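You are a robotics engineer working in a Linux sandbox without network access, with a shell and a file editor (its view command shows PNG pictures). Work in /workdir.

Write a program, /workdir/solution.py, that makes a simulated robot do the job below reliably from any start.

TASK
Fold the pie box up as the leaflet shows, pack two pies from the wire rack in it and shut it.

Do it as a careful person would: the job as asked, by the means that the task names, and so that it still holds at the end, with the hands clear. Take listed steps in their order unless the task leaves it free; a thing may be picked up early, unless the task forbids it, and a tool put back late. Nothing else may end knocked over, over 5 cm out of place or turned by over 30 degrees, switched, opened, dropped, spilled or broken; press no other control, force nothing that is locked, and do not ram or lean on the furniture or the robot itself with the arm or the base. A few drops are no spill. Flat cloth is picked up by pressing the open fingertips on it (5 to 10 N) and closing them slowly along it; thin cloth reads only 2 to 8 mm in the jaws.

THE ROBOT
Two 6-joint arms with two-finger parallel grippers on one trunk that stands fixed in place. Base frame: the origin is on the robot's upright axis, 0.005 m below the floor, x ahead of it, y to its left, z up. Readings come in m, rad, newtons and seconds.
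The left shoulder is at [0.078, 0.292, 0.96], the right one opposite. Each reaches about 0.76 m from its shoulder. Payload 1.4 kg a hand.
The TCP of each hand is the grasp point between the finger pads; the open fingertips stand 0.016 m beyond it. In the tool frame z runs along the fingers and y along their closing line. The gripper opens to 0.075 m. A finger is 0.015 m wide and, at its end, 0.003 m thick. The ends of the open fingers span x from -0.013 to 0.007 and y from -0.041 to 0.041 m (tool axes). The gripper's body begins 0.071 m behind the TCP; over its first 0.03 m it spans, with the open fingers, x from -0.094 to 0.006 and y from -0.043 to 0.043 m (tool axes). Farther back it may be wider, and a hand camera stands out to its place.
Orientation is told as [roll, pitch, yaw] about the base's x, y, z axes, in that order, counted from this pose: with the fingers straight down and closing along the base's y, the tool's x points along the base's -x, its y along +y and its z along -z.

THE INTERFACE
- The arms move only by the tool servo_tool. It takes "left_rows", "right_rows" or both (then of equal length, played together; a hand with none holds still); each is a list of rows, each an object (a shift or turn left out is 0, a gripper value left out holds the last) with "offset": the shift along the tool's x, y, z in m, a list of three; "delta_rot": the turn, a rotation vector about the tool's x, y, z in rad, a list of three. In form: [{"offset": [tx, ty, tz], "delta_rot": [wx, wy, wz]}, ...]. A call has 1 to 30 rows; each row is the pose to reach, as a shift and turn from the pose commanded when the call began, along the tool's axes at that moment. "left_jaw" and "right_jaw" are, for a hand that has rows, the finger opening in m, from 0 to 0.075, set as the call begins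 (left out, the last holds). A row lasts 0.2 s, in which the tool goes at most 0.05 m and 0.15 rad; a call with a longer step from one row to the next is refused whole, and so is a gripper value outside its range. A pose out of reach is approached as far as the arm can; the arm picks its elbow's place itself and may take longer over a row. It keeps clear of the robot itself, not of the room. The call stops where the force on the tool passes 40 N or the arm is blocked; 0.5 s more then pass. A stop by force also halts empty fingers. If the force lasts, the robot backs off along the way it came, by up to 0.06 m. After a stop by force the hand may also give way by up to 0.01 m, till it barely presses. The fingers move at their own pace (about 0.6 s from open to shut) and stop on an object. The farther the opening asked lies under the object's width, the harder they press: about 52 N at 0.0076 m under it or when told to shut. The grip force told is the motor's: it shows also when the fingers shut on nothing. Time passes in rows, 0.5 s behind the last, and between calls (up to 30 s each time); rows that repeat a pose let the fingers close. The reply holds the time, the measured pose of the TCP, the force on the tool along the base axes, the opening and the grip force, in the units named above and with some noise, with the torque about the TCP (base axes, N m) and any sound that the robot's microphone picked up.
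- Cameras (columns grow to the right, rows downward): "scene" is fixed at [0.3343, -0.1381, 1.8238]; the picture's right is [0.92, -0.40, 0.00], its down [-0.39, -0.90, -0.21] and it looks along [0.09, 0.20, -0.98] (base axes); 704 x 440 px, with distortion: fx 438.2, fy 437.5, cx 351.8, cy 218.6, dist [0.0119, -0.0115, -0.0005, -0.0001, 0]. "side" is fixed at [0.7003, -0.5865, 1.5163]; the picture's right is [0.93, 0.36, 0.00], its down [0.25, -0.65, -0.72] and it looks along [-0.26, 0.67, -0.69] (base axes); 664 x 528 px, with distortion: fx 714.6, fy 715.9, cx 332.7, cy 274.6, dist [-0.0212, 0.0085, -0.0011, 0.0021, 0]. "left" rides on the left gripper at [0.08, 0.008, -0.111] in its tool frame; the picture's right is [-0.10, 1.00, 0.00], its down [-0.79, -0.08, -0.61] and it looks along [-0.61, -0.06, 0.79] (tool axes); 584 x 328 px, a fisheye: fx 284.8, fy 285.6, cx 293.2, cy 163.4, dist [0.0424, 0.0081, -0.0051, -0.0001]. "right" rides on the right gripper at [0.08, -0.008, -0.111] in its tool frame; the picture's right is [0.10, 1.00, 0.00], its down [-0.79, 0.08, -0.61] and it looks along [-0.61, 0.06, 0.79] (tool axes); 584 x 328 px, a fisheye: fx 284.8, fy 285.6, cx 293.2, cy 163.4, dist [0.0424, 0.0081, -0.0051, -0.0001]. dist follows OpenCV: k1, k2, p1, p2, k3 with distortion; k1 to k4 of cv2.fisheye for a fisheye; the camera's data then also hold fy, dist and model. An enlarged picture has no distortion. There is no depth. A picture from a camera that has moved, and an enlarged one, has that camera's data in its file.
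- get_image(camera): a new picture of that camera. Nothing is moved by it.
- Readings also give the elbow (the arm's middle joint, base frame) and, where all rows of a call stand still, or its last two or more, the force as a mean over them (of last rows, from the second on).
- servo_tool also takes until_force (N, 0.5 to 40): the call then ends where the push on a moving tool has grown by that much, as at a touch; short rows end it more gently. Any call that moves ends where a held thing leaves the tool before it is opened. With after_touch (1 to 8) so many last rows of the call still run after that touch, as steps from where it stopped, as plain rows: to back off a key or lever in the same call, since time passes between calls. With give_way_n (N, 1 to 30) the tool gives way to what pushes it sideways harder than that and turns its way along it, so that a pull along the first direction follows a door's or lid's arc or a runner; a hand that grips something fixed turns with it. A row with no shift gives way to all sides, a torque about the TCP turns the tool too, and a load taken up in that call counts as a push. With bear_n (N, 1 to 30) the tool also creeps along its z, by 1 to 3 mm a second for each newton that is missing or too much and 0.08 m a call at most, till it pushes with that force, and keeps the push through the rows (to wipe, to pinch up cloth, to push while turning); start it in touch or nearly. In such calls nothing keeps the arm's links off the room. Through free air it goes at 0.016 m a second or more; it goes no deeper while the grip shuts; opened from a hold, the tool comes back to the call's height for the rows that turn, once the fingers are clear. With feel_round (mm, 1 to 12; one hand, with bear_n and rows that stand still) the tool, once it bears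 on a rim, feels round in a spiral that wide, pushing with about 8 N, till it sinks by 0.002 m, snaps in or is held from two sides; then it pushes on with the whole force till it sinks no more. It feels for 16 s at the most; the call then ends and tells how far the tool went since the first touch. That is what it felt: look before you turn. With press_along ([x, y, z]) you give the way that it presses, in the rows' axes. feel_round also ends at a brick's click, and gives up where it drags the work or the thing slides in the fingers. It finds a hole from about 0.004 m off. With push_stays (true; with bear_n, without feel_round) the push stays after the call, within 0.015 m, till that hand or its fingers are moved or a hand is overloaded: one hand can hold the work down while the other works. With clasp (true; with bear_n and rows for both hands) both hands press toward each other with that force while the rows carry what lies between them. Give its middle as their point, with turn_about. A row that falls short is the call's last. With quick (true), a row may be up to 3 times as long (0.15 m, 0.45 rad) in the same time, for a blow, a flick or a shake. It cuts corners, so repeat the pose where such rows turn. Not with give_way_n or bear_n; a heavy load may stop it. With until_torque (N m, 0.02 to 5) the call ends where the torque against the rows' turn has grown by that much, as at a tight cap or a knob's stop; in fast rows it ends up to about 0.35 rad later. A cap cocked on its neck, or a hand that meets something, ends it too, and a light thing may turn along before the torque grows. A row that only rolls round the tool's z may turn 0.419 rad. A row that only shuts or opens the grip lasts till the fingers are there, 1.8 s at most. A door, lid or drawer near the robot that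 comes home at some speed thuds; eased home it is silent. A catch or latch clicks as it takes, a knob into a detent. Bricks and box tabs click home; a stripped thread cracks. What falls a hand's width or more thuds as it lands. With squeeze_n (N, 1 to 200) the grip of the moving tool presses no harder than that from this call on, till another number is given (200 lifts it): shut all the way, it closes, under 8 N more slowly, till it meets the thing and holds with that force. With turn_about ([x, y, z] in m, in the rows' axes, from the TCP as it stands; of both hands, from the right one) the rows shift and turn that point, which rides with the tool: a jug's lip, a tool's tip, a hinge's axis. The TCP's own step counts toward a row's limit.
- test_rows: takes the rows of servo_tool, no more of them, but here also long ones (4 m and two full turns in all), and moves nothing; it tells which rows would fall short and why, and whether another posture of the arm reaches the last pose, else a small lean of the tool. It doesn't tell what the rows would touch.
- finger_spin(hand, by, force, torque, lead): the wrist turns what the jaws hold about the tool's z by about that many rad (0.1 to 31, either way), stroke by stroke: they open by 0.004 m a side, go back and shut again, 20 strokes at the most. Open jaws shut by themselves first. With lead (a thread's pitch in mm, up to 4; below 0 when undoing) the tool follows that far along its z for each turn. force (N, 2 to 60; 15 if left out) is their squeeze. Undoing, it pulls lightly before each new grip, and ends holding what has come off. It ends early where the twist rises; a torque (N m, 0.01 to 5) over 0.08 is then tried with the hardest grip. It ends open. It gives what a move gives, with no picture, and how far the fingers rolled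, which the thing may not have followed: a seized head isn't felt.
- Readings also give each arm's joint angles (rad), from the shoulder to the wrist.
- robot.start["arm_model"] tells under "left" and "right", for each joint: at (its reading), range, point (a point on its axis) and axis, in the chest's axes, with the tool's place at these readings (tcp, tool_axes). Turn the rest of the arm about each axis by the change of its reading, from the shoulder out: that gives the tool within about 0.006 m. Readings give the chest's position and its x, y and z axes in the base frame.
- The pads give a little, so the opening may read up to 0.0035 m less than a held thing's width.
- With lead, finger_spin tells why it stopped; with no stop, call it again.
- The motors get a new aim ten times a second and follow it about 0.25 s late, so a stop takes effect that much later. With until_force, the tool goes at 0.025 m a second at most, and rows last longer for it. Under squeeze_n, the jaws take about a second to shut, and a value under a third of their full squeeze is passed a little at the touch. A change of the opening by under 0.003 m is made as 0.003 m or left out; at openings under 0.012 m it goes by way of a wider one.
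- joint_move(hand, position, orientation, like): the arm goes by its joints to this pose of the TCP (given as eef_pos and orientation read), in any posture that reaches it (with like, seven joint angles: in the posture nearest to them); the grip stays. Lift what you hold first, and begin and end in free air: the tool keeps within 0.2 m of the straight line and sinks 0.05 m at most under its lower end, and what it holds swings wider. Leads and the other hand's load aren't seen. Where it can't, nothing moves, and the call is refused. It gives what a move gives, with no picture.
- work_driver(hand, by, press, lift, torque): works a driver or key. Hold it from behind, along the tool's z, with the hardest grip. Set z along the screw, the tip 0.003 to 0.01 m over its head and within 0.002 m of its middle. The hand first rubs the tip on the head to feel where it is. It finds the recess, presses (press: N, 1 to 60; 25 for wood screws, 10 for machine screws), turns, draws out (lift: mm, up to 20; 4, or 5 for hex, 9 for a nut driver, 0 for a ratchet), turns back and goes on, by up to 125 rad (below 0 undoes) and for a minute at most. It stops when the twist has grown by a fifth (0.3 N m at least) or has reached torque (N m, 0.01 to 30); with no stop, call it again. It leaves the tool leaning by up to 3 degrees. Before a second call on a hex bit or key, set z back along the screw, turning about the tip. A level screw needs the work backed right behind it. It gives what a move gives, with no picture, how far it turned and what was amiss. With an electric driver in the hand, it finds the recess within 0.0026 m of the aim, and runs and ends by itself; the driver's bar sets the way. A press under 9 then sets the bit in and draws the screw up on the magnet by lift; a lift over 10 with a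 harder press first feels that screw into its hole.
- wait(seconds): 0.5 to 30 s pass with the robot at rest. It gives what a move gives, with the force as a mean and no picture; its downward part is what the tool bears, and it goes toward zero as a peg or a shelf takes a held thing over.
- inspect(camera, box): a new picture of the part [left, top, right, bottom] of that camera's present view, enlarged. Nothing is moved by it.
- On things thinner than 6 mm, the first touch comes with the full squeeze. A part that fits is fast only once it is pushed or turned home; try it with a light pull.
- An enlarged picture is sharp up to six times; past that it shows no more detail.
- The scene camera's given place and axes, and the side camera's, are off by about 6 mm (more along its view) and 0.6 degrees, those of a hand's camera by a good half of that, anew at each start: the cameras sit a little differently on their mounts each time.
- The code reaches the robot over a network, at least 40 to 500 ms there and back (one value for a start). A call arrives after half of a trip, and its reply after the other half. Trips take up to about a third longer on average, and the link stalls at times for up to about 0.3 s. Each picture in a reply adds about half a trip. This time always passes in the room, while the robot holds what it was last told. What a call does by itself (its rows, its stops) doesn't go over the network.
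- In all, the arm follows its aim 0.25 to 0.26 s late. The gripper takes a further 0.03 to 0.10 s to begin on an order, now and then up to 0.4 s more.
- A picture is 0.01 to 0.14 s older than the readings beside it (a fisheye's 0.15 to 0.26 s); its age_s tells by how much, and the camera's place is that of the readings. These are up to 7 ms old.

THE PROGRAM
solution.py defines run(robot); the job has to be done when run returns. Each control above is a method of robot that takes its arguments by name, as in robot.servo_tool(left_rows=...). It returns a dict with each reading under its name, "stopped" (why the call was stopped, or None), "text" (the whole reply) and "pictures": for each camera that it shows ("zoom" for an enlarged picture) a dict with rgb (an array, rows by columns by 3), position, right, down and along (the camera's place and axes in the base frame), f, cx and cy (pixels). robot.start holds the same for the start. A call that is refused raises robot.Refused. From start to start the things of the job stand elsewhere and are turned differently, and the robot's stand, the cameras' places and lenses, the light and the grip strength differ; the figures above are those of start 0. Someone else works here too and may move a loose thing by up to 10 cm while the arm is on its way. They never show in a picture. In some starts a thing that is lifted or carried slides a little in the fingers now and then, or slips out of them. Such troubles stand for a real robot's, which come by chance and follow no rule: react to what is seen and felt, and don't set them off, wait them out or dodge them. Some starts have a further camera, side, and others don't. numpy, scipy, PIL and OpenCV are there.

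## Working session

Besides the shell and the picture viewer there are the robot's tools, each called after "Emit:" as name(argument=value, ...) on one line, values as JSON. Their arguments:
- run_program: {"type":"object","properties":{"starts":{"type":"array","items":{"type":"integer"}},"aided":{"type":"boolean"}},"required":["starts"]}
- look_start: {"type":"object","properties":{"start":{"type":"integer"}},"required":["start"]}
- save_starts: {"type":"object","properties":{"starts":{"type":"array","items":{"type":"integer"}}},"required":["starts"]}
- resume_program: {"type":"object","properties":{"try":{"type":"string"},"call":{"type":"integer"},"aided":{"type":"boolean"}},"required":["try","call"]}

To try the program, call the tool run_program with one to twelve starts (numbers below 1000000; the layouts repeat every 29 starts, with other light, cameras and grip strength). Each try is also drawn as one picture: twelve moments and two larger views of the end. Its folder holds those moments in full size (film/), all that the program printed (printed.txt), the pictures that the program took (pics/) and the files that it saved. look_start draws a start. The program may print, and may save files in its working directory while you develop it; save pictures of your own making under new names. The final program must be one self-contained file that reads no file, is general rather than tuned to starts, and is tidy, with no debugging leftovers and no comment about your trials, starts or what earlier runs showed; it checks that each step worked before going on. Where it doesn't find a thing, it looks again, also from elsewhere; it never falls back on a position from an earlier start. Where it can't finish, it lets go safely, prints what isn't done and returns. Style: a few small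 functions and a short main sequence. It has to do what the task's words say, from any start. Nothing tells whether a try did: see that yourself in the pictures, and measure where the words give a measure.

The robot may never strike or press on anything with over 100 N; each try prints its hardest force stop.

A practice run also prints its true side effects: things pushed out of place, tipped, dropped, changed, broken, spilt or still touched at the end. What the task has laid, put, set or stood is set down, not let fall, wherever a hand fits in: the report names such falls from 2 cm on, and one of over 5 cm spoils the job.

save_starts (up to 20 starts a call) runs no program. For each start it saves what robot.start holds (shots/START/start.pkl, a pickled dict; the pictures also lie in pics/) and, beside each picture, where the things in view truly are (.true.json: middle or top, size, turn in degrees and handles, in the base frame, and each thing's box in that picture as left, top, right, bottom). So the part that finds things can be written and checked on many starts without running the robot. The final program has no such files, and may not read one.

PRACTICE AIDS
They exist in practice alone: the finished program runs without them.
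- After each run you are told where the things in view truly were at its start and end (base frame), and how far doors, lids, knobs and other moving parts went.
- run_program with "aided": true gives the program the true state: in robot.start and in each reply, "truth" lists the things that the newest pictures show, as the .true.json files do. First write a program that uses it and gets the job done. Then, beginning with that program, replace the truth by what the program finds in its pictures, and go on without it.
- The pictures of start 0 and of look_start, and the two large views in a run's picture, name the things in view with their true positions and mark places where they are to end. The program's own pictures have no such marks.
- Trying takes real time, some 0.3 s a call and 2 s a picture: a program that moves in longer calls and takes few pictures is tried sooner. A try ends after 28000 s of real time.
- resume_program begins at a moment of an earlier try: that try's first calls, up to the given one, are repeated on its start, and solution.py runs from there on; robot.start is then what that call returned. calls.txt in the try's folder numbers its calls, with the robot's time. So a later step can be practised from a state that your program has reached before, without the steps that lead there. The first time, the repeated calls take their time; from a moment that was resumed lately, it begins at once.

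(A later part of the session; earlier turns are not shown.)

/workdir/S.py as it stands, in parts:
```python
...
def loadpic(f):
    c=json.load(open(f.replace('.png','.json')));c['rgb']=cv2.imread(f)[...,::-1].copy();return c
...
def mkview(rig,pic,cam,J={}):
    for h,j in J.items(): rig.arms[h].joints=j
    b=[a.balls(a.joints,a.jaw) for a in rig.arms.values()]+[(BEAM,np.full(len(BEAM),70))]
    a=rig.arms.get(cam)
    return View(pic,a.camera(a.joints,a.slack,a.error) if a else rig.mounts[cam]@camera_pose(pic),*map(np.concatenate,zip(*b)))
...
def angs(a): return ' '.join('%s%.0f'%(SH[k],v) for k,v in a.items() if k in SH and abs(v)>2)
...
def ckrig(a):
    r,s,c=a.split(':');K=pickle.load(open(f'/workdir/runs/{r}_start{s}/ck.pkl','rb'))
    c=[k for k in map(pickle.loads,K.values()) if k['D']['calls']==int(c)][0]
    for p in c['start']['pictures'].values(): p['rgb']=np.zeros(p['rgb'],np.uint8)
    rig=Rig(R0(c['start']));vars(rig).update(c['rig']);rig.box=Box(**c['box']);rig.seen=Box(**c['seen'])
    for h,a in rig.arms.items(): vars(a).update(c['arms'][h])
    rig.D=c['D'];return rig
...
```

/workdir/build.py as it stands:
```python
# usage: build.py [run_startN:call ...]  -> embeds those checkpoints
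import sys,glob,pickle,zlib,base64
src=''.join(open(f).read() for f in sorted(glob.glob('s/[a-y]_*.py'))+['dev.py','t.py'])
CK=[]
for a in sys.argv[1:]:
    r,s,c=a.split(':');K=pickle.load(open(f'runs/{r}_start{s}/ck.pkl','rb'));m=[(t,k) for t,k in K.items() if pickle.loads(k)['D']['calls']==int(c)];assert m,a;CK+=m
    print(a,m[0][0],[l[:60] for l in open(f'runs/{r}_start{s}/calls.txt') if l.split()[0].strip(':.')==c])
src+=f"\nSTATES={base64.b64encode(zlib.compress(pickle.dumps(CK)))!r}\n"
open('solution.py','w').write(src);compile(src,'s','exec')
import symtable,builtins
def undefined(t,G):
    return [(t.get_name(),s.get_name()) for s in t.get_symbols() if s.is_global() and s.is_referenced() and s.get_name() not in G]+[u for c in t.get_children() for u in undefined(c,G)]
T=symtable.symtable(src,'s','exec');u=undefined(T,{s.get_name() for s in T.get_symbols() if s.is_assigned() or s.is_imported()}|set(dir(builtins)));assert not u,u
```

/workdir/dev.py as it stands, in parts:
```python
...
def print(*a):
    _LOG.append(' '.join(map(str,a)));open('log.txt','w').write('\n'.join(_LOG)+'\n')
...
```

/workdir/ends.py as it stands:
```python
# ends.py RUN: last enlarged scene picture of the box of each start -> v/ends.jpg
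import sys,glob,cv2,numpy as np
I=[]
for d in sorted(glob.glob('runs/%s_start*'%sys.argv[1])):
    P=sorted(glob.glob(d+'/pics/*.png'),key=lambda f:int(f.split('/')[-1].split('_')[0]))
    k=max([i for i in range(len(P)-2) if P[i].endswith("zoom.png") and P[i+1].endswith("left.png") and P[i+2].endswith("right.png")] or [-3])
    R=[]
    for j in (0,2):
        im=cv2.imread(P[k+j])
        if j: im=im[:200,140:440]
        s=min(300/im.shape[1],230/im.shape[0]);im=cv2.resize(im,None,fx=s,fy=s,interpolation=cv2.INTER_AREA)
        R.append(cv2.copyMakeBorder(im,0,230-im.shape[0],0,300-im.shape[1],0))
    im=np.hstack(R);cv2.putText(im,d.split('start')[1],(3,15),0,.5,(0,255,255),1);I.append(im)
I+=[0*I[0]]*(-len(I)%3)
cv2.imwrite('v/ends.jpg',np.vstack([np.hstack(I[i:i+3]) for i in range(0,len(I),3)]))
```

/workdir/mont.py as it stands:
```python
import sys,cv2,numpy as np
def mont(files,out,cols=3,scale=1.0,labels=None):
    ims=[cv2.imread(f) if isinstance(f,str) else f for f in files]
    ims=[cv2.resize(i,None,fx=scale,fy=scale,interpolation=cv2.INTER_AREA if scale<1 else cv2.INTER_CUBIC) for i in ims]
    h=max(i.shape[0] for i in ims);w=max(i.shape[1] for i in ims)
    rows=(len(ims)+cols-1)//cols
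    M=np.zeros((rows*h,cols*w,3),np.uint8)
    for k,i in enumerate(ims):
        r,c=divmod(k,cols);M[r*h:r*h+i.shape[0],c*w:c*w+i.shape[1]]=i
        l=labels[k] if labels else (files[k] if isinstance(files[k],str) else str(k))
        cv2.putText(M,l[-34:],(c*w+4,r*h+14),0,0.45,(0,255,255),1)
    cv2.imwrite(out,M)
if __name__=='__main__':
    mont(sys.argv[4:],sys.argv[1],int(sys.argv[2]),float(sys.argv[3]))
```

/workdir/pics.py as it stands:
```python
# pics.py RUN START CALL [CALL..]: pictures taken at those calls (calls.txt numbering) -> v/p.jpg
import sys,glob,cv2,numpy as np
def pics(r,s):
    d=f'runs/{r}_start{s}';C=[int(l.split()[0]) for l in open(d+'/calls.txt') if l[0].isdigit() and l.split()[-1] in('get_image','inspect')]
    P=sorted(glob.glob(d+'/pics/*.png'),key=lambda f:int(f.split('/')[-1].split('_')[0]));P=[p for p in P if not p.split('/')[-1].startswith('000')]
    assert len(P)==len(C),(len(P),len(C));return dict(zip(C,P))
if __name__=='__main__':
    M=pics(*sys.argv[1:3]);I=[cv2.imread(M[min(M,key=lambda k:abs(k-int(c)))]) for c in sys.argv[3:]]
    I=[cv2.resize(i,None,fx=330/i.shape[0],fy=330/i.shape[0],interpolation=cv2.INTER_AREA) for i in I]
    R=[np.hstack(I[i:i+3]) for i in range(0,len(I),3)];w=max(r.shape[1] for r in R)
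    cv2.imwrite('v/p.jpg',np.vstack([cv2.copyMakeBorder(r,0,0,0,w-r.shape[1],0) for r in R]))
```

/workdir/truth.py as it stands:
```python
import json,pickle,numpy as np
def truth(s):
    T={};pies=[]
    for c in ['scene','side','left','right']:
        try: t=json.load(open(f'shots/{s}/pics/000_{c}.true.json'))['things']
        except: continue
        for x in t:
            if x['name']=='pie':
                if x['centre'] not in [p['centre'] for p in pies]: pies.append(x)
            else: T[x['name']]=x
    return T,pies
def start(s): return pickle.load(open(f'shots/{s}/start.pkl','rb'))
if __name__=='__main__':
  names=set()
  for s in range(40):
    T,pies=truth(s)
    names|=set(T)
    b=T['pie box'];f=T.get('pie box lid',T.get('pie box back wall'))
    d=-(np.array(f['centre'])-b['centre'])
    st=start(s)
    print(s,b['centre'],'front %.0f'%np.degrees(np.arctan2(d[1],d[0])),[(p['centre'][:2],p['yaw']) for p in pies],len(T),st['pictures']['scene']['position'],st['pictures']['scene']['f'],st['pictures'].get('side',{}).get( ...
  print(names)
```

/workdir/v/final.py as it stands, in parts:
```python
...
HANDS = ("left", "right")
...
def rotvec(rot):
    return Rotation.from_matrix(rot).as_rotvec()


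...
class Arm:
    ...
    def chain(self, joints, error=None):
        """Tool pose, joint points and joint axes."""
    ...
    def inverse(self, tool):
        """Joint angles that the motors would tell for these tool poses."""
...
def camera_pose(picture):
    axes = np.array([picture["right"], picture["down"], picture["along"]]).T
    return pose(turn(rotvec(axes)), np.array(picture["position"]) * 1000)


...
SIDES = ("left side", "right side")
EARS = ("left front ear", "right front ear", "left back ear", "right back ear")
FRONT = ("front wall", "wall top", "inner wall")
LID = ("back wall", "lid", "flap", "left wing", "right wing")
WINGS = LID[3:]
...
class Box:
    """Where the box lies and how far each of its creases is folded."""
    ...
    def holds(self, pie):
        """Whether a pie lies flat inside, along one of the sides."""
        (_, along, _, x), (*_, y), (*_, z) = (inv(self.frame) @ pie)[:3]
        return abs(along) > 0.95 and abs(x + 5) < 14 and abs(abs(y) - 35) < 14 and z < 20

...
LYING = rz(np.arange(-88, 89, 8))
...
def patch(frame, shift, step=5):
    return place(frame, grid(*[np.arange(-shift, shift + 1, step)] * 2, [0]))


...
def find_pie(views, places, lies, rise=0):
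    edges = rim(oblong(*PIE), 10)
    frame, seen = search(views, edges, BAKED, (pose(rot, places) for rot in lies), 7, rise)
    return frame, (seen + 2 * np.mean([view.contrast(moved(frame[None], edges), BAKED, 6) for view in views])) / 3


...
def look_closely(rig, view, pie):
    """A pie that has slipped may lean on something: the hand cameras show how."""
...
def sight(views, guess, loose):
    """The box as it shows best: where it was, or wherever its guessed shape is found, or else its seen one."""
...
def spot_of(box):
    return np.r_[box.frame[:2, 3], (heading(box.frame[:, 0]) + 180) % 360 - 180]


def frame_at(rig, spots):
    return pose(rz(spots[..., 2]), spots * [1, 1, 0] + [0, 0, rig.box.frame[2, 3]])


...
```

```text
truly, at the start (base frame, m): pie box middle [0.491, 0.314, 0.735], turned 47.0 degrees; pie middle [0.712, 0.156, 0.762], turned -70.0 degrees; pie box inside top [0.489, 0.315, 0.736], turned 47.0 degrees; pie middle [0.746, 0.075, 0.762], turned -63.0 degrees; pie box left back ear middle [0.349, 0.301, 0.735], turned to 0.0 degrees (shut 90.0, open 0.0); pie box left lid wing middle [0.288, 0.372, 0.735], turned to 0.0 degrees (shut 90.0, open 0.0); pie box left side middle [0.417, 0.236, 0.735], turned to 0.0 degrees (shut 90.0, open 0.0); pie box lid middle [0.356, 0.44, 0.735], turned to 0.0 degrees (shut 90.0, open 0.0); pie box back wall middle [0.422, 0.379, 0.735], turned to -0.0 degrees (shut 90.0, open 0.0); pie box left front ear middle [0.487, 0.171, 0.735], turned to -0.0 degrees (shut 90.0, open 0.0); pie box lid flap middle [0.295, 0.499, 0.735], turned to 0.0 degrees (shut 90.0, open 0.0); pie box right lid wing middle [0.42, 0.513, 0.735], turned to 0.0 degrees (shut 90.0, open 0.0); pie box right back ear middle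 [0.495, 0.457, 0.735], turned to 0.0 degrees (shut 90.0, open 0.0); pie box front wall middle [0.56, 0.249, 0.735], turned to -0.0 degrees (shut 90.0, open 0.0); pie box right side middle [0.564, 0.392, 0.735], turned to -0.0 degrees (shut 90.0, open 0.0); pie box wall top middle [0.581, 0.23, 0.735], turned to -0.0 degrees (shut 90.0, open 0.0)
truly, at the end (base frame, m): pie box middle [0.409, 0.145, 0.735], turned 3.0 degrees; pie middle [0.375, 0.149, 0.75], turned -177.0 degrees; pie box inside top [0.408, 0.146, 0.736], turned 3.0 degrees; pie middle [0.442, 0.158, 0.75], turned -176.0 degrees; teal t-shirt middle [-0.065, 0.637, 0.757], its own corners (two of the hem, then the upper outer ends) [[-0.1, 0.553, 0.735], [-0.011, 0.577, 0.748], [0.039, 0.633, 0.744], [-0.168, 0.667, 0.734]], the middle of its top edge [0.023, 0.706, 0.747], 24% lying open; pie box left back ear middle [0.352, 0.208, 0.761], turned to 89.5 degrees (shut 90.0, open 0.0); pie box back wall middle [0.405, 0.215, 0.761], turned to 87.6 degrees (shut 90.0, open 0.0); pie box left lid wing middle [0.331, 0.146, 0.764], turned to 90.1 degrees (shut 90.0, open 0.0); pie box left side middle [0.327, 0.141, 0.761], turned to 89.6 degrees (shut 90.0, open 0.0); pie box right back ear middle [0.458, 0.213, 0.761], turned to 89.5 degrees (shut 90.0, open 0.0)
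truly, parts that move: pie box left back ear turns from 90 (shut) to 0 (open) degrees: 0 at the start, -27.9 to 159.3 on the way, 89.5 at the end; pie box left lid wing turns from 90 (shut) to 0 (open) degrees: 0 at the start, 0 to 153.3 on the way, 90.1 at the end; pie box left side turns from 90 (shut) to 0 (open) degrees: 0 at the start, 0 to 146.4 on the way, 89.6 at the end; pie box lid turns from 90 (shut) to 0 (open) degrees: 0 at the start, -3.5 to 94.4 on the way, 94.4 at the end; pie box back wall turns from 90 (shut) to 0 (open) degrees: -0 at the start, -1.1 to 90.5 on the way, 87.6 at the end; pie box left front ear turns from 90 (shut) to 0 (open) degrees: -0 at the start, -27.9 to 159.4 on the way, 89.6 at the end; pie box lid flap turns from 90 (shut) to 0 (open) degrees: 0 at the start, -14.3 to 102.6 on the way, 85.3 at the end; pie box right lid wing turns from 90 (shut) to 0 (open) degrees: 0 at the start, 0 to 153.6 on the way, 88.9 at the end
Done: finding the things.
Done: folding up the sides.
Done: folding in the ears.
Done: closing the front wall.
Done: folding the back wall, wings and flap.
Done: packing the pies.
Done: shutting the lid.
Done: putting the rack back if it was pulled.

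start 208: the program ran to its end; ended at 2925 s after 1117 calls; force stops 0; side effects: none; picture: runs/098_start208/film.png
truly, at the start (base frame, m): pie box middle [0.43, 0.155, 0.736], turned 32.0 degrees; pie middle [0.702, -0.115, 0.763], turned 11.0 degrees; pie box inside top [0.43, 0.156, 0.737], turned 32.0 degrees; pie middle [0.614, -0.125, 0.763], turned 4.0 degrees; pie box back wall middle [0.38, 0.235, 0.736], turned to -0.0 degrees (shut 90.0, open 0.0); pie box left back ear middle [0.29, 0.178, 0.736], turned to 0.0 degrees (shut 90.0, open 0.0); pie box lid middle [0.333, 0.311, 0.736], turned to 0.0 degrees (shut 90.0, open 0.0); pie box left lid wing middle [0.25, 0.263, 0.736], turned to 0.0 degrees (shut 90.0, open 0.0); pie box left side middle [0.339, 0.098, 0.736], turned to 0.0 degrees (shut 90.0, open 0.0); pie box right back ear middle [0.471, 0.291, 0.736], turned to 0.0 degrees (shut 90.0, open 0.0); pie box right lid wing middle [0.413, 0.365, 0.736], turned to 0.0 degrees (shut 90.0, open 0.0); pie box lid flap middle [0.288, 0.383, 0.736], turned to 0.0 degrees (shut 90.0, open 0.0); pie box right side middle [0.521, 0.211, 0.736], turned to -0.0 degrees (shut 90.0, open 0.0); pie box front wall middle [0.481, 0.074, 0.736], turned to -0.0 degrees (shut 90.0, open 0.0); pie box left front ear middle [0.39, 0.017, 0.736], turned to -0.0 degrees (shut 90.0, open 0.0); pie box wall top middle [0.496, 0.05, 0.736], turned to -0.0 degrees (shut 90.0, open 0.0)
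truly, at the end (base frame, m): pie box middle [0.39, 0.142, 0.736], turned 6.0 degrees; pie middle [0.356, 0.142, 0.751], turned 5.0 degrees; pie box inside top [0.39, 0.143, 0.737], turned 6.0 degrees; pie middle [0.422, 0.151, 0.751], turned 6.0 degrees; teal t-shirt middle [0.057, 0.653, 0.758], its own corners (two of the hem, then the upper outer ends) [[0.006, 0.577, 0.736], [0.098, 0.583, 0.749], [0.158, 0.627, 0.745], [-0.038, 0.702, 0.735]], the middle of its top edge [0.157, 0.703, 0.748], 24% lying open; pie box left back ear middle [0.331, 0.202, 0.762], turned to 89.5 degrees (shut 90.0, open 0.0); pie box back wall middle [0.383, 0.211, 0.762], turned to 87.7 degrees (shut 90.0, open 0.0); pie box right back ear middle [0.437, 0.212, 0.762], turned to 89.5 degrees (shut 90.0, open 0.0); pie box left lid wing middle [0.313, 0.139, 0.764], turned to 89.7 degrees (shut 90.0, open 0.0); pie box left side middle [0.309, 0.134, 0.762], turned to 89.8 degrees (shut 90.0, open 0.0); pie box lid middle [0.39, 0.149, 0.784], turned to 95.2 degrees (shut 90.0, open 0.0)
truly, parts that move: pie box back wall turns from 90 (shut) to 0 (open) degrees: -0 at the start, -2.1 to 90.5 on the way, 87.7 at the end; pie box left back ear turns from 90 (shut) to 0 (open) degrees: 0 at the start, -30.4 to 159.7 on the way, 89.5 at the end; pie box lid turns from 90 (shut) to 0 (open) degrees: 0 at the start, -3.7 to 95.3 on the way, 95.2 at the end; pie box left lid wing turns from 90 (shut) to 0 (open) degrees: 0 at the start, 0 to 152 on the way, 89.7 at the end; pie box left side turns from 90 (shut) to 0 (open) degrees: 0 at the start, 0 to 147.4 on the way, 89.8 at the end; pie box right back ear turns from 90 (shut) to 0 (open) degrees: 0 at the start, -46.6 to 159.3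 on the way, 89.5 at the end; pie box right lid wing turns from 90 (shut) to 0 (open) degrees: 0 at the start, 0 to 153.6 on the way, 88.5 at the end; pie box lid flap turns from 90 (shut) to 0 (open) degrees: 0 at the start, -18.5 to 109.3 on the way, 84.4 at the end
Done: finding the things.
Done: folding up the sides.
Done: folding in the ears.
Done: closing the front wall.
Done: folding the back wall, wings and flap.
Done: packing the pies.
Done: shutting the lid.
Done: putting the rack back if it was pulled.

start 210: the program ran to its end; ended at 2712 s after 1176 calls; force stops 0; side effects: none; picture: runs/098_start210/film.png
truly, at the start (base frame, m): pie box middle [0.481, 0.089, 0.726], turned 31.0 degrees; pie middle [0.607, -0.192, 0.753], turned -133.0 degrees; pie box inside top [0.481, 0.09, 0.728], turned 31.0 degrees; pie middle [0.671, -0.132, 0.753], turned -140.0 degrees; pie box lid flap middle [0.341, 0.318, 0.726], turned to 0.0 degrees (shut 90.0, open 0.0); teal t-shirt middle [0.103, 0.61, 0.748], its own corners (two of the hem, then the upper outer ends) [[0.048, 0.537, 0.727], [0.14, 0.538, 0.74], [0.202, 0.58, 0.736], [0.01, 0.664, 0.726]], the middle of its top edge [0.205, 0.655, 0.739], 24% lying open; pie box left front ear middle [0.44, -0.048, 0.726], turned to -0.0 degrees (shut 90.0, open 0.0); pie box right lid wing middle [0.466, 0.298, 0.726], turned to 0.0 degrees (shut 90.0, open 0.0); pie box left side middle [0.39, 0.033, 0.726], turned to 0.0 degrees (shut 90.0, open 0.0); pie box lid middle [0.385, 0.246, 0.726], turned to 0.0 degrees (shut 90.0, open 0.0); pie box left back ear middle [0.341, 0.113, 0.726], turned to 0.0 degrees (shut 90.0, open 0.0); pie box left lid wing middle [0.302, 0.198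, 0.726], turned to 0.0 degrees (shut 90.0, open 0.0); pie box wall top middle [0.546, -0.017, 0.726], turned to -0.0 degrees (shut 90.0, open 0.0); pie box front wall middle [0.531, 0.008, 0.726], turned to -0.0 degrees (shut 90.0, open 0.0); pie box inner wall middle [0.561, -0.041, 0.726], turned to -0.0 degrees (shut 90.0, open 0.0); pie box right back ear middle [0.524, 0.225, 0.726], turned to 0.0 degrees (shut 90.0, open 0.0)
truly, at the end (base frame, m): pie box middle [0.378, 0.147, 0.726], turned 5.0 degrees; pie middle [0.346, 0.152, 0.742], turned 5.0 degrees; pie box inside top [0.378, 0.149, 0.728], turned 5.0 degrees; pie middle [0.408, 0.155, 0.742], turned -175.0 degrees; teal t-shirt middle [0.103, 0.61, 0.748], its own corners (two of the hem, then the upper outer ends) [[0.048, 0.537, 0.727], [0.14, 0.538, 0.74], [0.202, 0.58, 0.736], [0.01, 0.664, 0.726]], the middle of its top edge [0.205, 0.655, 0.739], 24% lying open; pie box left back ear middle [0.319, 0.208, 0.752], turned to 89.5 degrees (shut 90.0, open 0.0); pie box back wall middle [0.372, 0.217, 0.752], turned to 87.7 degrees (shut 90.0, open 0.0); pie box right back ear middle [0.425, 0.217, 0.752], turned to 89.5 degrees (shut 90.0, open 0.0)
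truly, parts that move: pie box lid flap turns from 90 (shut) to 0 (open) degrees: 0 at the start, -19.5 to 107.8 on the way, 84.5 at the end; pie box left front ear turns from 90 (shut) to 0 (open) degrees: -0 at the start, -43.8 to 159.5 on the way, 89.6 at the end; pie box right lid wing turns from 90 (shut) to 0 (open) degrees: 0 at the start, -0.3 to 154 on the way, 89.5 at the end; pie box left side turns from 90 (shut) to 0 (open) degrees: 0 at the start, 0 to 150.5 on the way, 89.8 at the end; pie box lid turns from 90 (shut) to 0 (open) degrees: 0 at the start, -3 to 95.2 on the way, 95.2 at the end; pie box left back ear turns from 90 (shut) to 0 (open) degrees: 0 at the start, -43.7 to 159.7 on the way, 89.5 at the end; pie box left lid wing turns from 90 (shut) to 0 (open) degrees: 0 at the start, 0 to 150 on the way, 89.2 at the end; pie box wall top turns from 90 (shut) to 0 (open) degrees: -0 at the start, -0.1 to 98.3 on the way, 88.9 at the end
Done: finding the things.
Done: folding up the sides.
Done: folding in the ears.
Done: closing the front wall.
Done: folding the back wall, wings and flap.
Done: packing the pies.
Done: shutting the lid.
Done: putting the rack back if it was pulled.

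start 216: the program ran to its end; ended at 2697 s after 1118 calls; force stops 0; side effects: none; picture: runs/098_start216/film.png
truly, at the start (base frame, m): pie box middle [0.443, 0.043, 0.736], turned 8.0 degrees; pie middle [0.692, -0.088, 0.762], turned 53.0 degrees; pie box inside top [0.443, 0.045, 0.737], turned 8.0 degrees; pie middle [0.634, -0.154, 0.762], turned 46.0 degrees; pie box left lid wing middle [0.323, 0.216, 0.736], turned to 0.0 degrees (shut 90.0, open 0.0); pie box left back ear middle [0.324, 0.123, 0.736], turned to 0.0 degrees (shut 90.0, open 0.0); pie box lid middle [0.418, 0.226, 0.736], turned to -0.0 degrees (shut 90.0, open 0.0); pie box back wall middle [0.43, 0.137, 0.736], turned to -0.0 degrees (shut 90.0, open 0.0); pie box left side middle [0.337, 0.029, 0.736], turned to 0.0 degrees (shut 90.0, open 0.0); pie box lid flap middle [0.407, 0.31, 0.736], turned to 0.0 degrees (shut 90.0, open 0.0); pie box right lid wing middle [0.513, 0.242, 0.736], turned to 0.0 degrees (shut 90.0, open 0.0); pie box right back ear middle [0.536, 0.151, 0.736], turned to 0.0 degrees (shut 90.0, open 0.0); pie box right side middle [0.549, 0.058, 0.736], turned to -0.0 degrees (shut 90.0, open 0.0); pie box left front ear middle [0.349, -0.065, 0.736], turned to -0.0 degrees (shut 90.0, open 0.0); pie box front wall middle [0.455, -0.05, 0.736], turned to -0.0 degrees (shut 90.0, open 0.0); box leaflet middle [0.639, 0.302, 0.867], turned -63.0 degrees
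truly, at the end (base frame, m): pie box middle [0.395, 0.032, 0.736], turned 16.0 degrees; pie middle [0.363, 0.026, 0.751], turned -164.0 degrees; pie box inside top [0.394, 0.033, 0.737], turned 16.0 degrees; pie middle [0.425, 0.048, 0.751], turned -164.0 degrees; teal t-shirt middle [0.06, 0.566, 0.758], its own corners (two of the hem, then the upper outer ends) [[0.004, 0.494, 0.736], [0.096, 0.493, 0.749], [0.159, 0.533, 0.745], [-0.031, 0.622, 0.735]], the middle of its top edge [0.164, 0.608, 0.748], 24% lying open
truly, parts that move: pie box left lid wing turns from 90 (shut) to 0 (open) degrees: 0 at the start, 0 to 154.2 on the way, 91.1 at the end; pie box left back ear turns from 90 (shut) to 0 (open) degrees: 0 at the start, -42.3 to 159.4 on the way, 89.5 at the end; pie box lid turns from 90 (shut) to 0 (open) degrees: -0 at the start, -6 to 95.2 on the way, 95.2 at the end; pie box back wall turns from 90 (shut) to 0 (open) degrees: -0 at the start, -1.1 to 90.5 on the way, 87.7 at the end; pie box left side turns from 90 (shut) to 0 (open) degrees: 0 at the start, 0 to 150.1 on the way, 89.8 at the end; pie box lid flap turns from 90 (shut) to 0 (open) degrees: 0 at the start, -18.5 to 110.3 on the way, 84.5 at the end; pie box right lid wing turns from 90 (shut) to 0 (open) degrees: 0 at the start, 0 to 154.8 on the way, 89.8 at the end; pie box right back ear turns from 90 (shut) to 0 (open) degrees: 0 at the start, -30.6 to 160.2 on the way, 89.5 at the end
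Done: finding the things.
Done: folding up the sides.
Done: folding in the ears.
Done: closing the front wall.
Done: folding the back wall, wings and flap.
Done: packing the pies.
Done: shutting the lid.
Done: putting the rack back if it was pulled.

start 218: the program ran to its end; ended at 2550 s after 1101 calls; force stops 0; side effects: none; picture: runs/098_start218/film.png
truly, at the start (base frame, m): pie box middle [0.454, 0.128, 0.732], turned -32.0 degrees; pie middle [0.48, -0.116, 0.758], turned -14.0 degrees; pie box inside top [0.455, 0.13, 0.733], turned -32.0 degrees; pie middle [0.566, -0.133, 0.758], turned -7.0 degrees; wire rack middle [0.523, -0.125, 0.737], turned -101.0 degrees; pie box inner wall middle [0.374, -0.001, 0.732], turned to -0.0 degrees (shut 90.0, open 0.0); pie box wall top middle [0.389, 0.023, 0.732], turned to -0.0 degrees (shut 90.0, open 0.0); pie box right front ear middle [0.495, -0.009, 0.732], turned to -0.0 degrees (shut 90.0, open 0.0); pie box front wall middle [0.404, 0.048, 0.732], turned to -0.0 degrees (shut 90.0, open 0.0); napkin middle [0.444, -0.4, 0.752], its own corners [[0.389, -0.417, 0.733], [0.447, -0.491, 0.736], [0.497, -0.461, 0.734], [0.458, -0.273, 0.733]], 28% lying open; pie box left front ear middle [0.313, 0.104, 0.732], turned to -0.0 degrees (shut 90.0, open 0.0); pie box left lid wing middle [0.471, 0.338, 0.732], turned to 0.0 degrees (shut 90.0, open 0.0); pie box left back ear middle [0.412, 0.265, 0.732], turned to 0.0 degrees (shut 90.0, open 0.0); pie box right side middle [0.545, 0.072, 0.732], turned to -0.0 degrees (shut 90.0, open 0.0); pie box left side middle [0.363, 0.185, 0.732], turned to 0.0 degrees (shut 90.0, open 0.0); pie box lid middle [0.551, 0.285, 0.732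], turned to -0.0 degrees (shut 90.0, open 0.0)
truly, at the end (base frame, m): pie box middle [0.424, 0.135, 0.732], turned 6.0 degrees; pie middle [0.391, 0.136, 0.747], turned 6.0 degrees; pie box inside top [0.424, 0.136, 0.733], turned 6.0 degrees; pie middle [0.457, 0.144, 0.747], turned 6.0 degrees; napkin middle [0.444, -0.4, 0.752], its own corners [[0.389, -0.417, 0.733], [0.447, -0.491, 0.736], [0.497, -0.461, 0.734], [0.458, -0.273, 0.733]], 28% lying open; pie box left back ear middle [0.364, 0.195, 0.758], turned to 89.5 degrees (shut 90.0, open 0.0); pie box back wall middle [0.416, 0.204, 0.758], turned to 87.7 degrees (shut 90.0, open 0.0); wooden saucer middle [0.515, -0.727, 0.74], turned -99.0 degrees
truly, parts that move: pie box inner wall turns from 90 (shut) to 0 (open) degrees: -0 at the start, -0 to 106.6 on the way, 89.2 at the end; pie box wall top turns from 90 (shut) to 0 (open) degrees: -0 at the start, -0.2 to 98.5 on the way, 90 at the end; pie box right front ear turns from 90 (shut) to 0 (open) degrees: -0 at the start, -22.3 to 159.6 on the way, 89.6 at the end; pie box front wall turns from 90 (shut) to 0 (open) degrees: -0 at the start, -0.6 to 90.8 on the way, 89.4 at the end; pie box left front ear turns from 90 (shut) to 0 (open) degrees: -0 at the start, -31 to 160.4 on the way, 89.6 at the end; pie box left lid wing turns from 90 (shut) to 0 (open) degrees: 0 at the start, 0 to 153.1 on the way, 90.6 at the end; pie box left back ear turns from 90 (shut) to 0 (open) degrees: 0 at the start, -30.9 to 159.6 on the way, 89.5 at the end; pie box right side turns from 90 (shut) to 0 (open) degrees: -0 at the start, -0 to 144.2 on the way, 89.8 at the end
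Done: finding the things.
Done: folding up the sides.
Done: folding in the ears.
Done: closing the front wall.
Done: folding the back wall, wings and flap.
Done: packing the pies.
Done: shutting the lid.
Done: putting the rack back if it was pulled.

start 219: the program ran to its end; ended at 2296 s after 1052 calls; force stops 0; side effects: none; picture: runs/098_start219/film.png
truly, at the start (base frame, m): pie box middle [0.488, 0.158, 0.731], turned 37.0 degrees; pie middle [0.744, 0.079, 0.758], turned 80.0 degrees; pie box inside top [0.487, 0.159, 0.733], turned 37.0 degrees; pie middle [0.722, -0.006, 0.758], turned 73.0 degrees; pie box left lid wing middle [0.299, 0.25, 0.731], turned to 0.0 degrees (shut 90.0, open 0.0); pie box left front ear middle [0.46, 0.018, 0.731], turned to -0.0 degrees (shut 90.0, open 0.0); pie box left back ear middle [0.346, 0.169, 0.731], turned to 0.0 degrees (shut 90.0, open 0.0); pie box lid middle [0.377, 0.305, 0.731], turned to -0.0 degrees (shut 90.0, open 0.0); pie box left side middle [0.403, 0.094, 0.731], turned to 0.0 degrees (shut 90.0, open 0.0); pie box back wall middle [0.431, 0.234, 0.731], turned to -0.0 degrees (shut 90.0, open 0.0); pie box lid flap middle [0.326, 0.373, 0.731], turned to 0.0 degrees (shut 90.0, open 0.0); pie box right lid wing middle [0.452, 0.366, 0.731], turned to 0.0 degrees (shut 90.0, open 0.0); pie box right back ear middle [0.517, 0.298, 0.731], turned to 0.0 degrees (shut 90.0, open 0.0); pie box front wall middle [0.545, 0.082, 0.731], turned to -0.0 degrees (shut 90.0, open 0.0); pie box wall top middle [0.563, 0.059, 0.731], turned to -0.0 degrees (shut 90.0, open 0.0); pie box inner wall middle [0.58, 0.037, 0.731], turned to -0.0 degrees (shut 90.0, open 0.0)
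truly, at the end (base frame, m): pie box middle [0.4, 0.142, 0.731], turned 5.0 degrees; pie middle [0.365, 0.149, 0.747], turned 6.0 degrees; pie box inside top [0.4, 0.144, 0.733], turned 5.0 degrees; pie middle [0.432, 0.154, 0.747], turned 6.0 degrees; teal t-shirt middle [0.035, 0.649, 0.753], its own corners (two of the hem, then the upper outer ends) [[-0.012, 0.571, 0.732], [0.079, 0.582, 0.745], [0.136, 0.63, 0.741], [-0.063, 0.693, 0.731]], the middle of its top edge [0.132, 0.705, 0.744], 24% lying open; pie box left back ear middle [0.341, 0.203, 0.757], turned to 89.5 degrees (shut 90.0, open 0.0); pie box back wall middle [0.394, 0.212, 0.757], turned to 87.7 degrees (shut 90.0, open 0.0); pie box right back ear middle [0.447, 0.213, 0.757], turned to 89.5 degrees (shut 90.0, open 0.0)
truly, parts that move: pie box left lid wing turns from 90 (shut) to 0 (open) degrees: 0 at the start, 0 to 152.3 on the way, 90.3 at the end; pie box left front ear turns from 90 (shut) to 0 (open) degrees: -0 at the start, -33.6 to 159.7 on the way, 89.6 at the end; pie box left back ear turns from 90 (shut) to 0 (open) degrees: 0 at the start, -33.5 to 159.4 on the way, 89.5 at the end; pie box lid turns from 90 (shut) to 0 (open) degrees: -0 at the start, -2.3 to 95.2 on the way, 95.2 at the end; pie box left side turns from 90 (shut) to 0 (open) degrees: 0 at the start, 0 to 148.1 on the way, 90 at the end; pie box back wall turns from 90 (shut) to 0 (open) degrees: -0 at the start, -3.3 to 90.5 on the way, 87.7 at the end; pie box lid flap turns from 90 (shut) to 0 (open) degrees: 0 at the start, -15.9 to 108.2 on the way, 84.5 at the end; pie box right lid wing turns from 90 (shut) to 0 (open) degrees: 0 at the start, 0 to 153.9 on the way, 89.6 at the end
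Done: finding the things.
Done: folding up the sides.
Done: folding in the ears.
Done: closing the front wall.
Done: folding the back wall, wings and flap.
Done: packing the pies.
Done: shutting the lid.
Done: putting the rack back if it was pulled.
```

```bash
cd /workdir; python3 ends.py 098; for s in 182 186 188; do echo $s; grep "get_image\|inspect\|wait\|joint_move" runs/098_start$s/calls.txt | tail -$([ $s = 182 ] && echo 78 || echo 42) | awk '{printf "%s%s ", $1,substr($4,1,1)}'; echo; done
```

```text
182
1025i 1026g 1027g 1032w 1033i 1034g 1035g 1038w 1039i 1042w 1043i 1046w 1047g 1050w 1051g 1054i 1055g 1056g 1061w 1062i 1063g 1064g 1067w 1068i 1071w 1072i 1075w 1076g 1079w 1080g 1083i 1084g 1085g 1090w 1091i 1092g 1093g 1096w 1097i 1100w 1101i 1104w 1105g 1108w 1109g 1112i 1113g 1114g 1118w 1123j 1124j 1127w 1128i 1129g 1130g 1133w 1134i 1137w 1138i 1141i 1142g 1143g 1147w 1157w 1158i 1159g 1160g 1163w 1164i 1167w 1168i 1172i 1173g 1216w 1221w 1222i 1223g 1224g 
186
991g 994w 995i 998w 999i 1003i 1004g 1027w 1028i 1029g 1030g 1034i 1035g 1055w 1056i 1057g 1058g 1062i 1063g 1071w 1072i 1073g 1074g 1078i 1079g 1088w 1089i 1090g 1091g 1095i 1096g 1104w 1105i 1106g 1107g 1111i 1112g 1153w 1158w 1159i 1160g 1161g 
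188
951g 954w 955i 958w 959i 963i 964g 965g 969w 978w 979i 980g 981g 984w 985i 988w 989i 993i 994g 995g 999w 1008w 1009i 1010g 1011g 1014w 1015i 1018w 1019i 1023i 1024g 1047w 1048i 1049g 1050g 1054i 1055g 1099w 1104w 1105i 1106g 1107g 
```

View /workdir/v/ends.jpg

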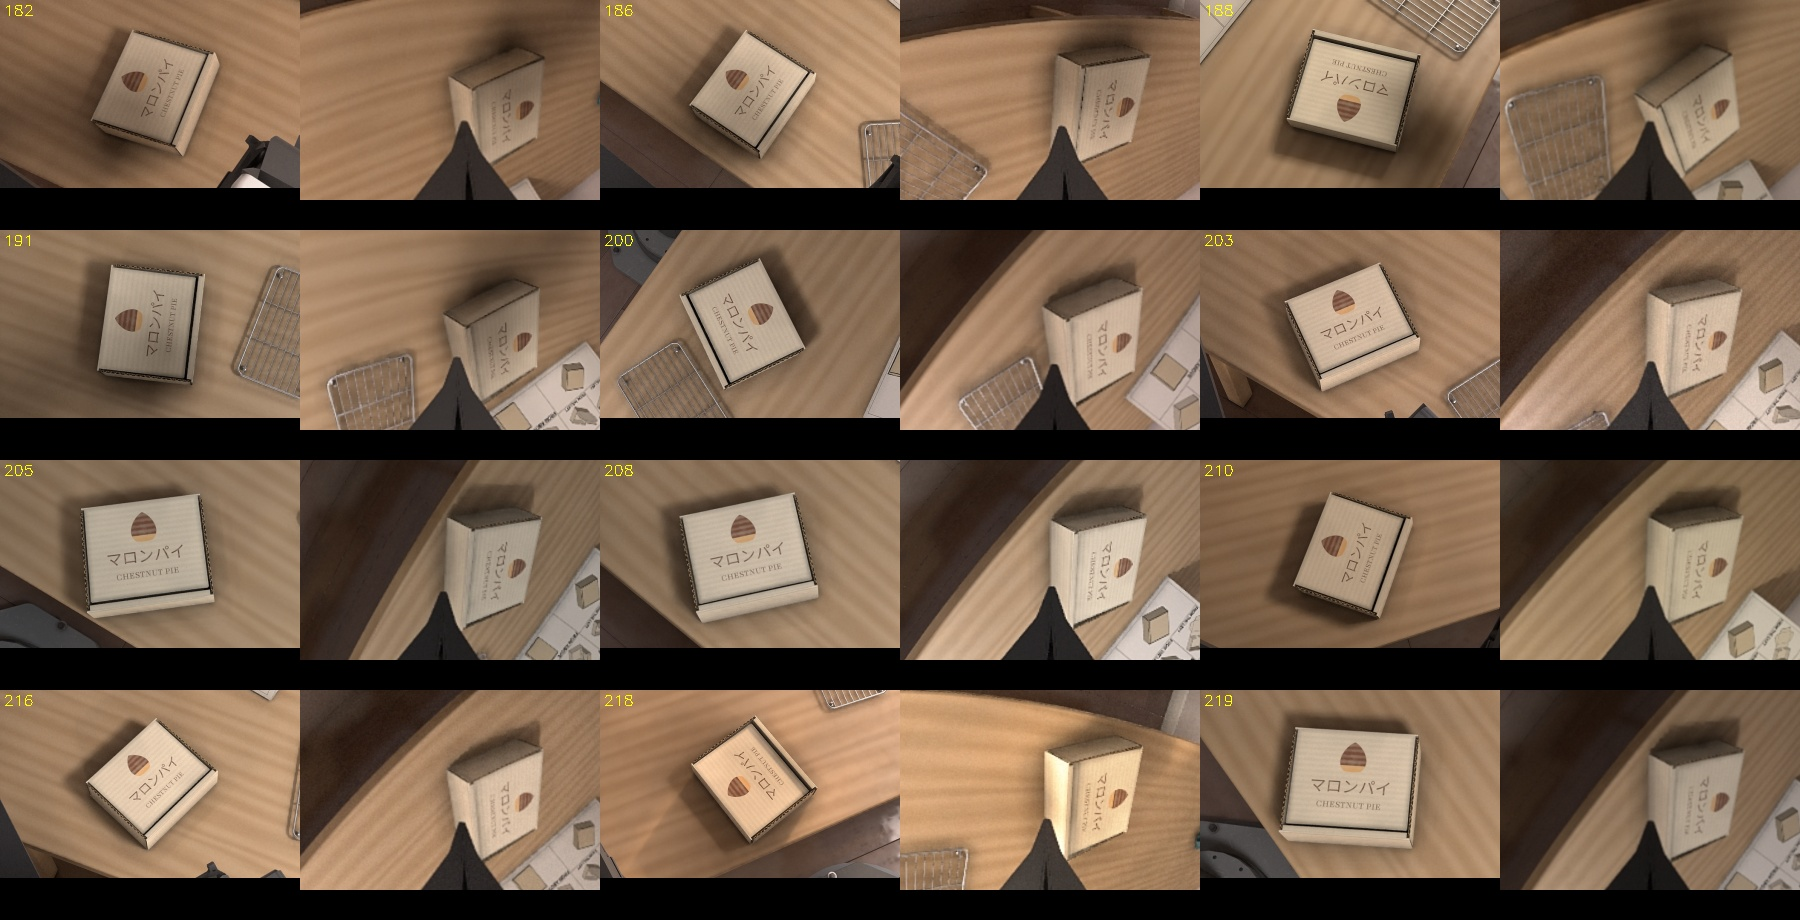

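```bash
cd /workdir && grep "get_image\|inspect\|wait\|joint_move" runs/098_start182/calls.txt | tail -112 | head -36 | awk '{printf "%s%s ", $1,substr($4,1,1)}'; python3 pics.py 098 182 1043 1047 1051 1056 1114 1138
```

```text
936i 937g 945w 952w 953i 954g 955g 958i 959g 967w 974w 975i 976g 977g 980w 981i 984w 985i 988i 989g 990g 994w 1003w 1004i 1005g 1006g 1009w 1010i 1013w 1014i 1017w 1018g 1021w 1022g 1025i 1026g 
```

View /workdir/v/p.jpg

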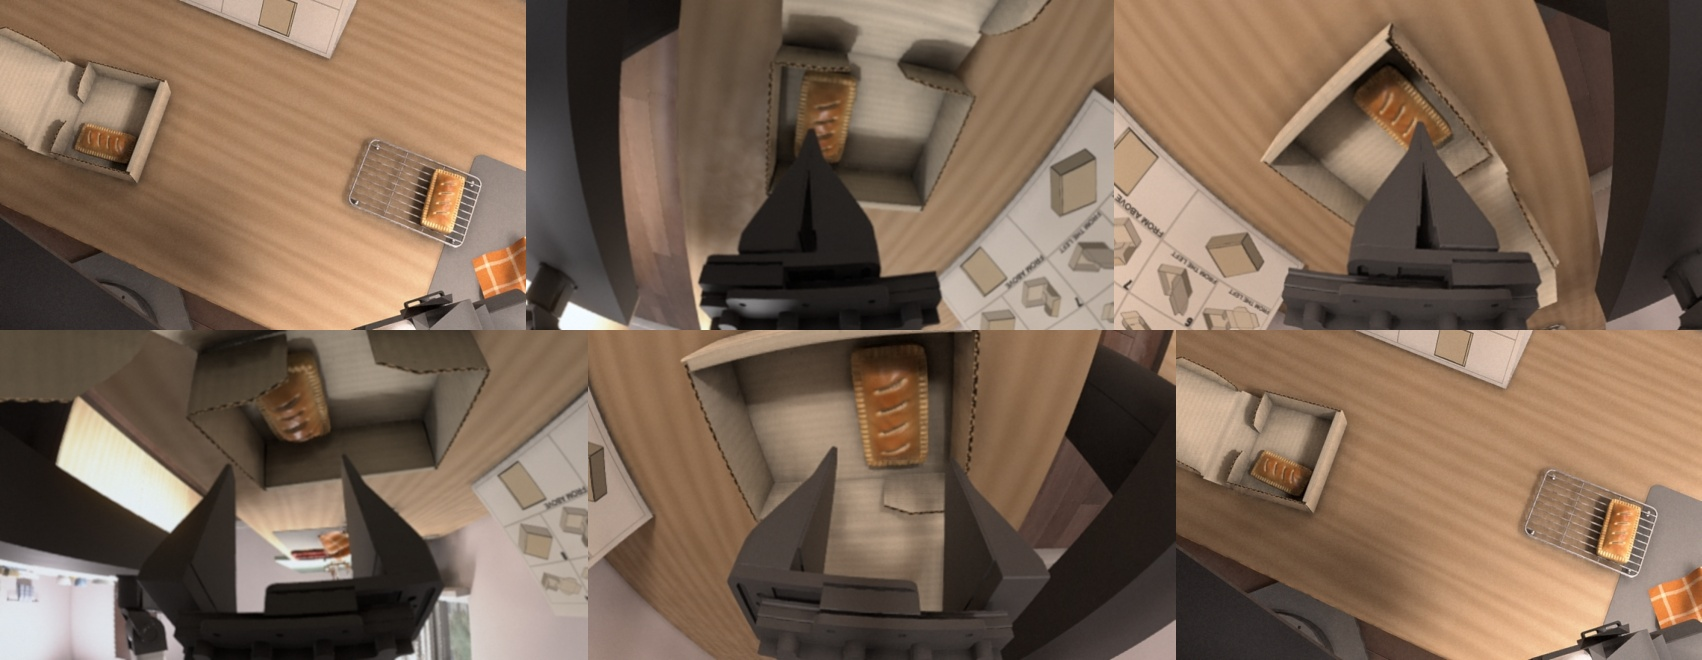

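Emit:
save_starts(starts=[182,186,188])

```text
shots/182: start.pkl, pics/000_scene.true.json, pics/000_right.true.json, pics/000_left.true.json, pics/000_side.true.json
shots/186: start.pkl, pics/000_scene.true.json, pics/000_right.true.json, pics/000_left.true.json, pics/000_side.true.json
shots/188: start.pkl, pics/000_scene.true.json, pics/000_right.true.json, pics/000_left.true.json, pics/000_side.true.json
```

```bash
cd /workdir && (for s in 182 186 188; do python3 replay.py 098 $s 1 > v/rp$s.txt & done; wait); grep -h calibrated v/rp18?.txt; cat > x1.py <<'E'
from S import *
import pics as PP
def loadrig(r,s):
    rig=ckrig(f'{r}:{s}:1');M=PP.pics(r,s)
    def V(c,jaw=0):
        f=M[c];cam=f.split('_')[-1][:-4];p=loadpic(f);J={h:a.rest for h,a in rig.arms.items()}
        if cam in HANDS:
            a=rig.arms[cam];a.jaw=jaw;a.slack=np.zeros(6);T=camera_pose(p)@inv(a.lens)
            def mis(j): d=inv(T)@a.chain(j)[0];return np.r_[d[:3,3],300*rotvec(d[:3,:3])]
            J[cam]=least_squares(mis,a.inverse(T)).x
        return mkview(rig,p,'scene' if cam=='zoom' else cam,J)
    return rig,V
def openbox(rig,V,c,spot):
    A={**dict.fromkeys(FRONT+SIDES+EARS+WINGS,90),'back wall':28,'flap':50};rig.loose=LID
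    rig.box=rig.seen=sight([V(c),V(c+1),V(c+2)],Box(frame_at(rig,np.array(spot,float)),A),LID).box;print(spot_of(rig.box),angs(rig.box.angles))
if __name__=='__main__':
  rig,V=loadrig('098','182');openbox(rig,V,1033,[380,27,-75])
  def sh(l,p,s): d=inv(rig.box.frame)@p;print(l,d[:3,3],d[:3,1],round(s,2),rig.box.holds(p))
  for a,b,c,h in((1014,1018,1022,1027),(1043,1047,1051,1056),(1072,1076,1080,1085),(1101,1105,1109,1114)):
    v=V(a);pie,seen=find_pie([v],patch(rig.box.frame,55)+[0,0,8],LYING);sh('scene',pie,seen)
    it=iter([b,c]);rig.peer=lambda g:0;rig.view=lambda h:V(next(it))
    pie,seen=look_closely(rig,v,pie);sh('close',pie,seen)
    w=V(h,65);f,s=find_pie([w],patch(pie,30)+[0,0,5],LYING@pie[:3,:3]);sh('hover',f,s);print((inv(pie)@f)[[0,0,1],[1,3,3]])
E
python3 x1.py; sed -n '1003,1060p' runs/098_start186/calls.txt | awk '{printf "%s %s%s; ", $1,$2,substr($4,1,1)}'
```

```text
calibrated 0.96 [ 2.59  9.06 -8.86]
calibrated 0.98 [-2.13 12.2  -1.68]
calibrated 0.97 [-3.43  5.51 -7.83]
[385.03  27.22 -73.75] FW90 WT90 IW90 BW27 LID3 FL54 LS90 LW90 LF90 LB90 RS90 RW90 RF90 RB90
scene [ -1.12 -34.67   8.  ] [-1.  0.  0.] 0.69 True
close [ -2.31 -37.79  20.58] [ 0.91 -0.1   0.41] 0.68 False
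hover [-21.99 -34.74  17.45] [0.89 0.22 0.41] 0.55 False
[ -0.3    0.51 -19.45]
scene [ -1.65 -34.88   8.  ] [-1.    0.03  0.  ] 0.69 True
close [ -0.99 -37.93  20.  ] [ 0.91 -0.09  0.41] 0.69 False
hover [-3.86 -9.79 13.84] [ 0.35 -0.85  0.41] 0.56 False
[  0.83 -27.64  -7.64]
scene [ -1.12 -34.67   8.  ] [-1.  0.  0.] 0.69 True
close [ -1.59 -37.4   19.42] [ 0.91 -0.1   0.41] 0.68 False
hover [-21.31 -34.13  15.43] [0.88 0.24 0.41] 0.56 False
[ -0.32   0.11 -19.85]
scene [ -1.12 -34.67   8.  ] [-1.  0.  0.] 0.69 True
close [ -1.19 -38.12  21.75] [ 0.91 -0.1   0.41] 0.68 False
hover [ -2.38 -35.95  26.75] [ 0.91 -0.04  0.41] 0.77 False
[-0.06 -0.63  0.74]
1003 2181.5i; 1004 2181.6g; 1005 2185.4s; 1006 2186.8s; 1007 2188.0s; 1008 2189.7s; 1009 2191.2s; 1010 2192.8s; 1011 2194.2s; 1012 2195.6s; 1013 2197.0s; 1014 2198.2s; 1015 2199.2s; 1016 2200.2s; 1017 2201.1s; 1018 2202.1s; 1019 2203.1s; 1020 2204.2s; 1021 2205.1s; 1022 2206.5s; 1023 2208.3s; 1024 2210.1s; 1025 2213.0s; 1026 2218.6s; 1027 2219.7w; 1028 2219.7i; 1029 2219.9g; 1030 2220.0g; 1031 2231.6s; 1032 2238.2s; 1033 2238.9s; 1034 2239.1i; 1035 2239.2g; 1036 2243.0s; 1037 2244.4s; 1038 2245.5s; 1039 2246.5s; 1040 2247.7s; 1041 2248.9s; 1042 2250.4s; 1043 2251.8s; 1044 2253.0s; 1045 2254.0s; 1046 2254.7s; 1047 2255.7s; 1048 2256.7s; 1049 2257.7s; 1050 2259.0s; 1051 2260.8s; 1052 2262.6s; 1053 2265.4s; 1054 2271.1s; 1055 2272.1w; 1056 2272.2i; 1057 2272.3g; 1058 2272.5g; 1059 2284.2s; 1060 2290.8s; 
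```

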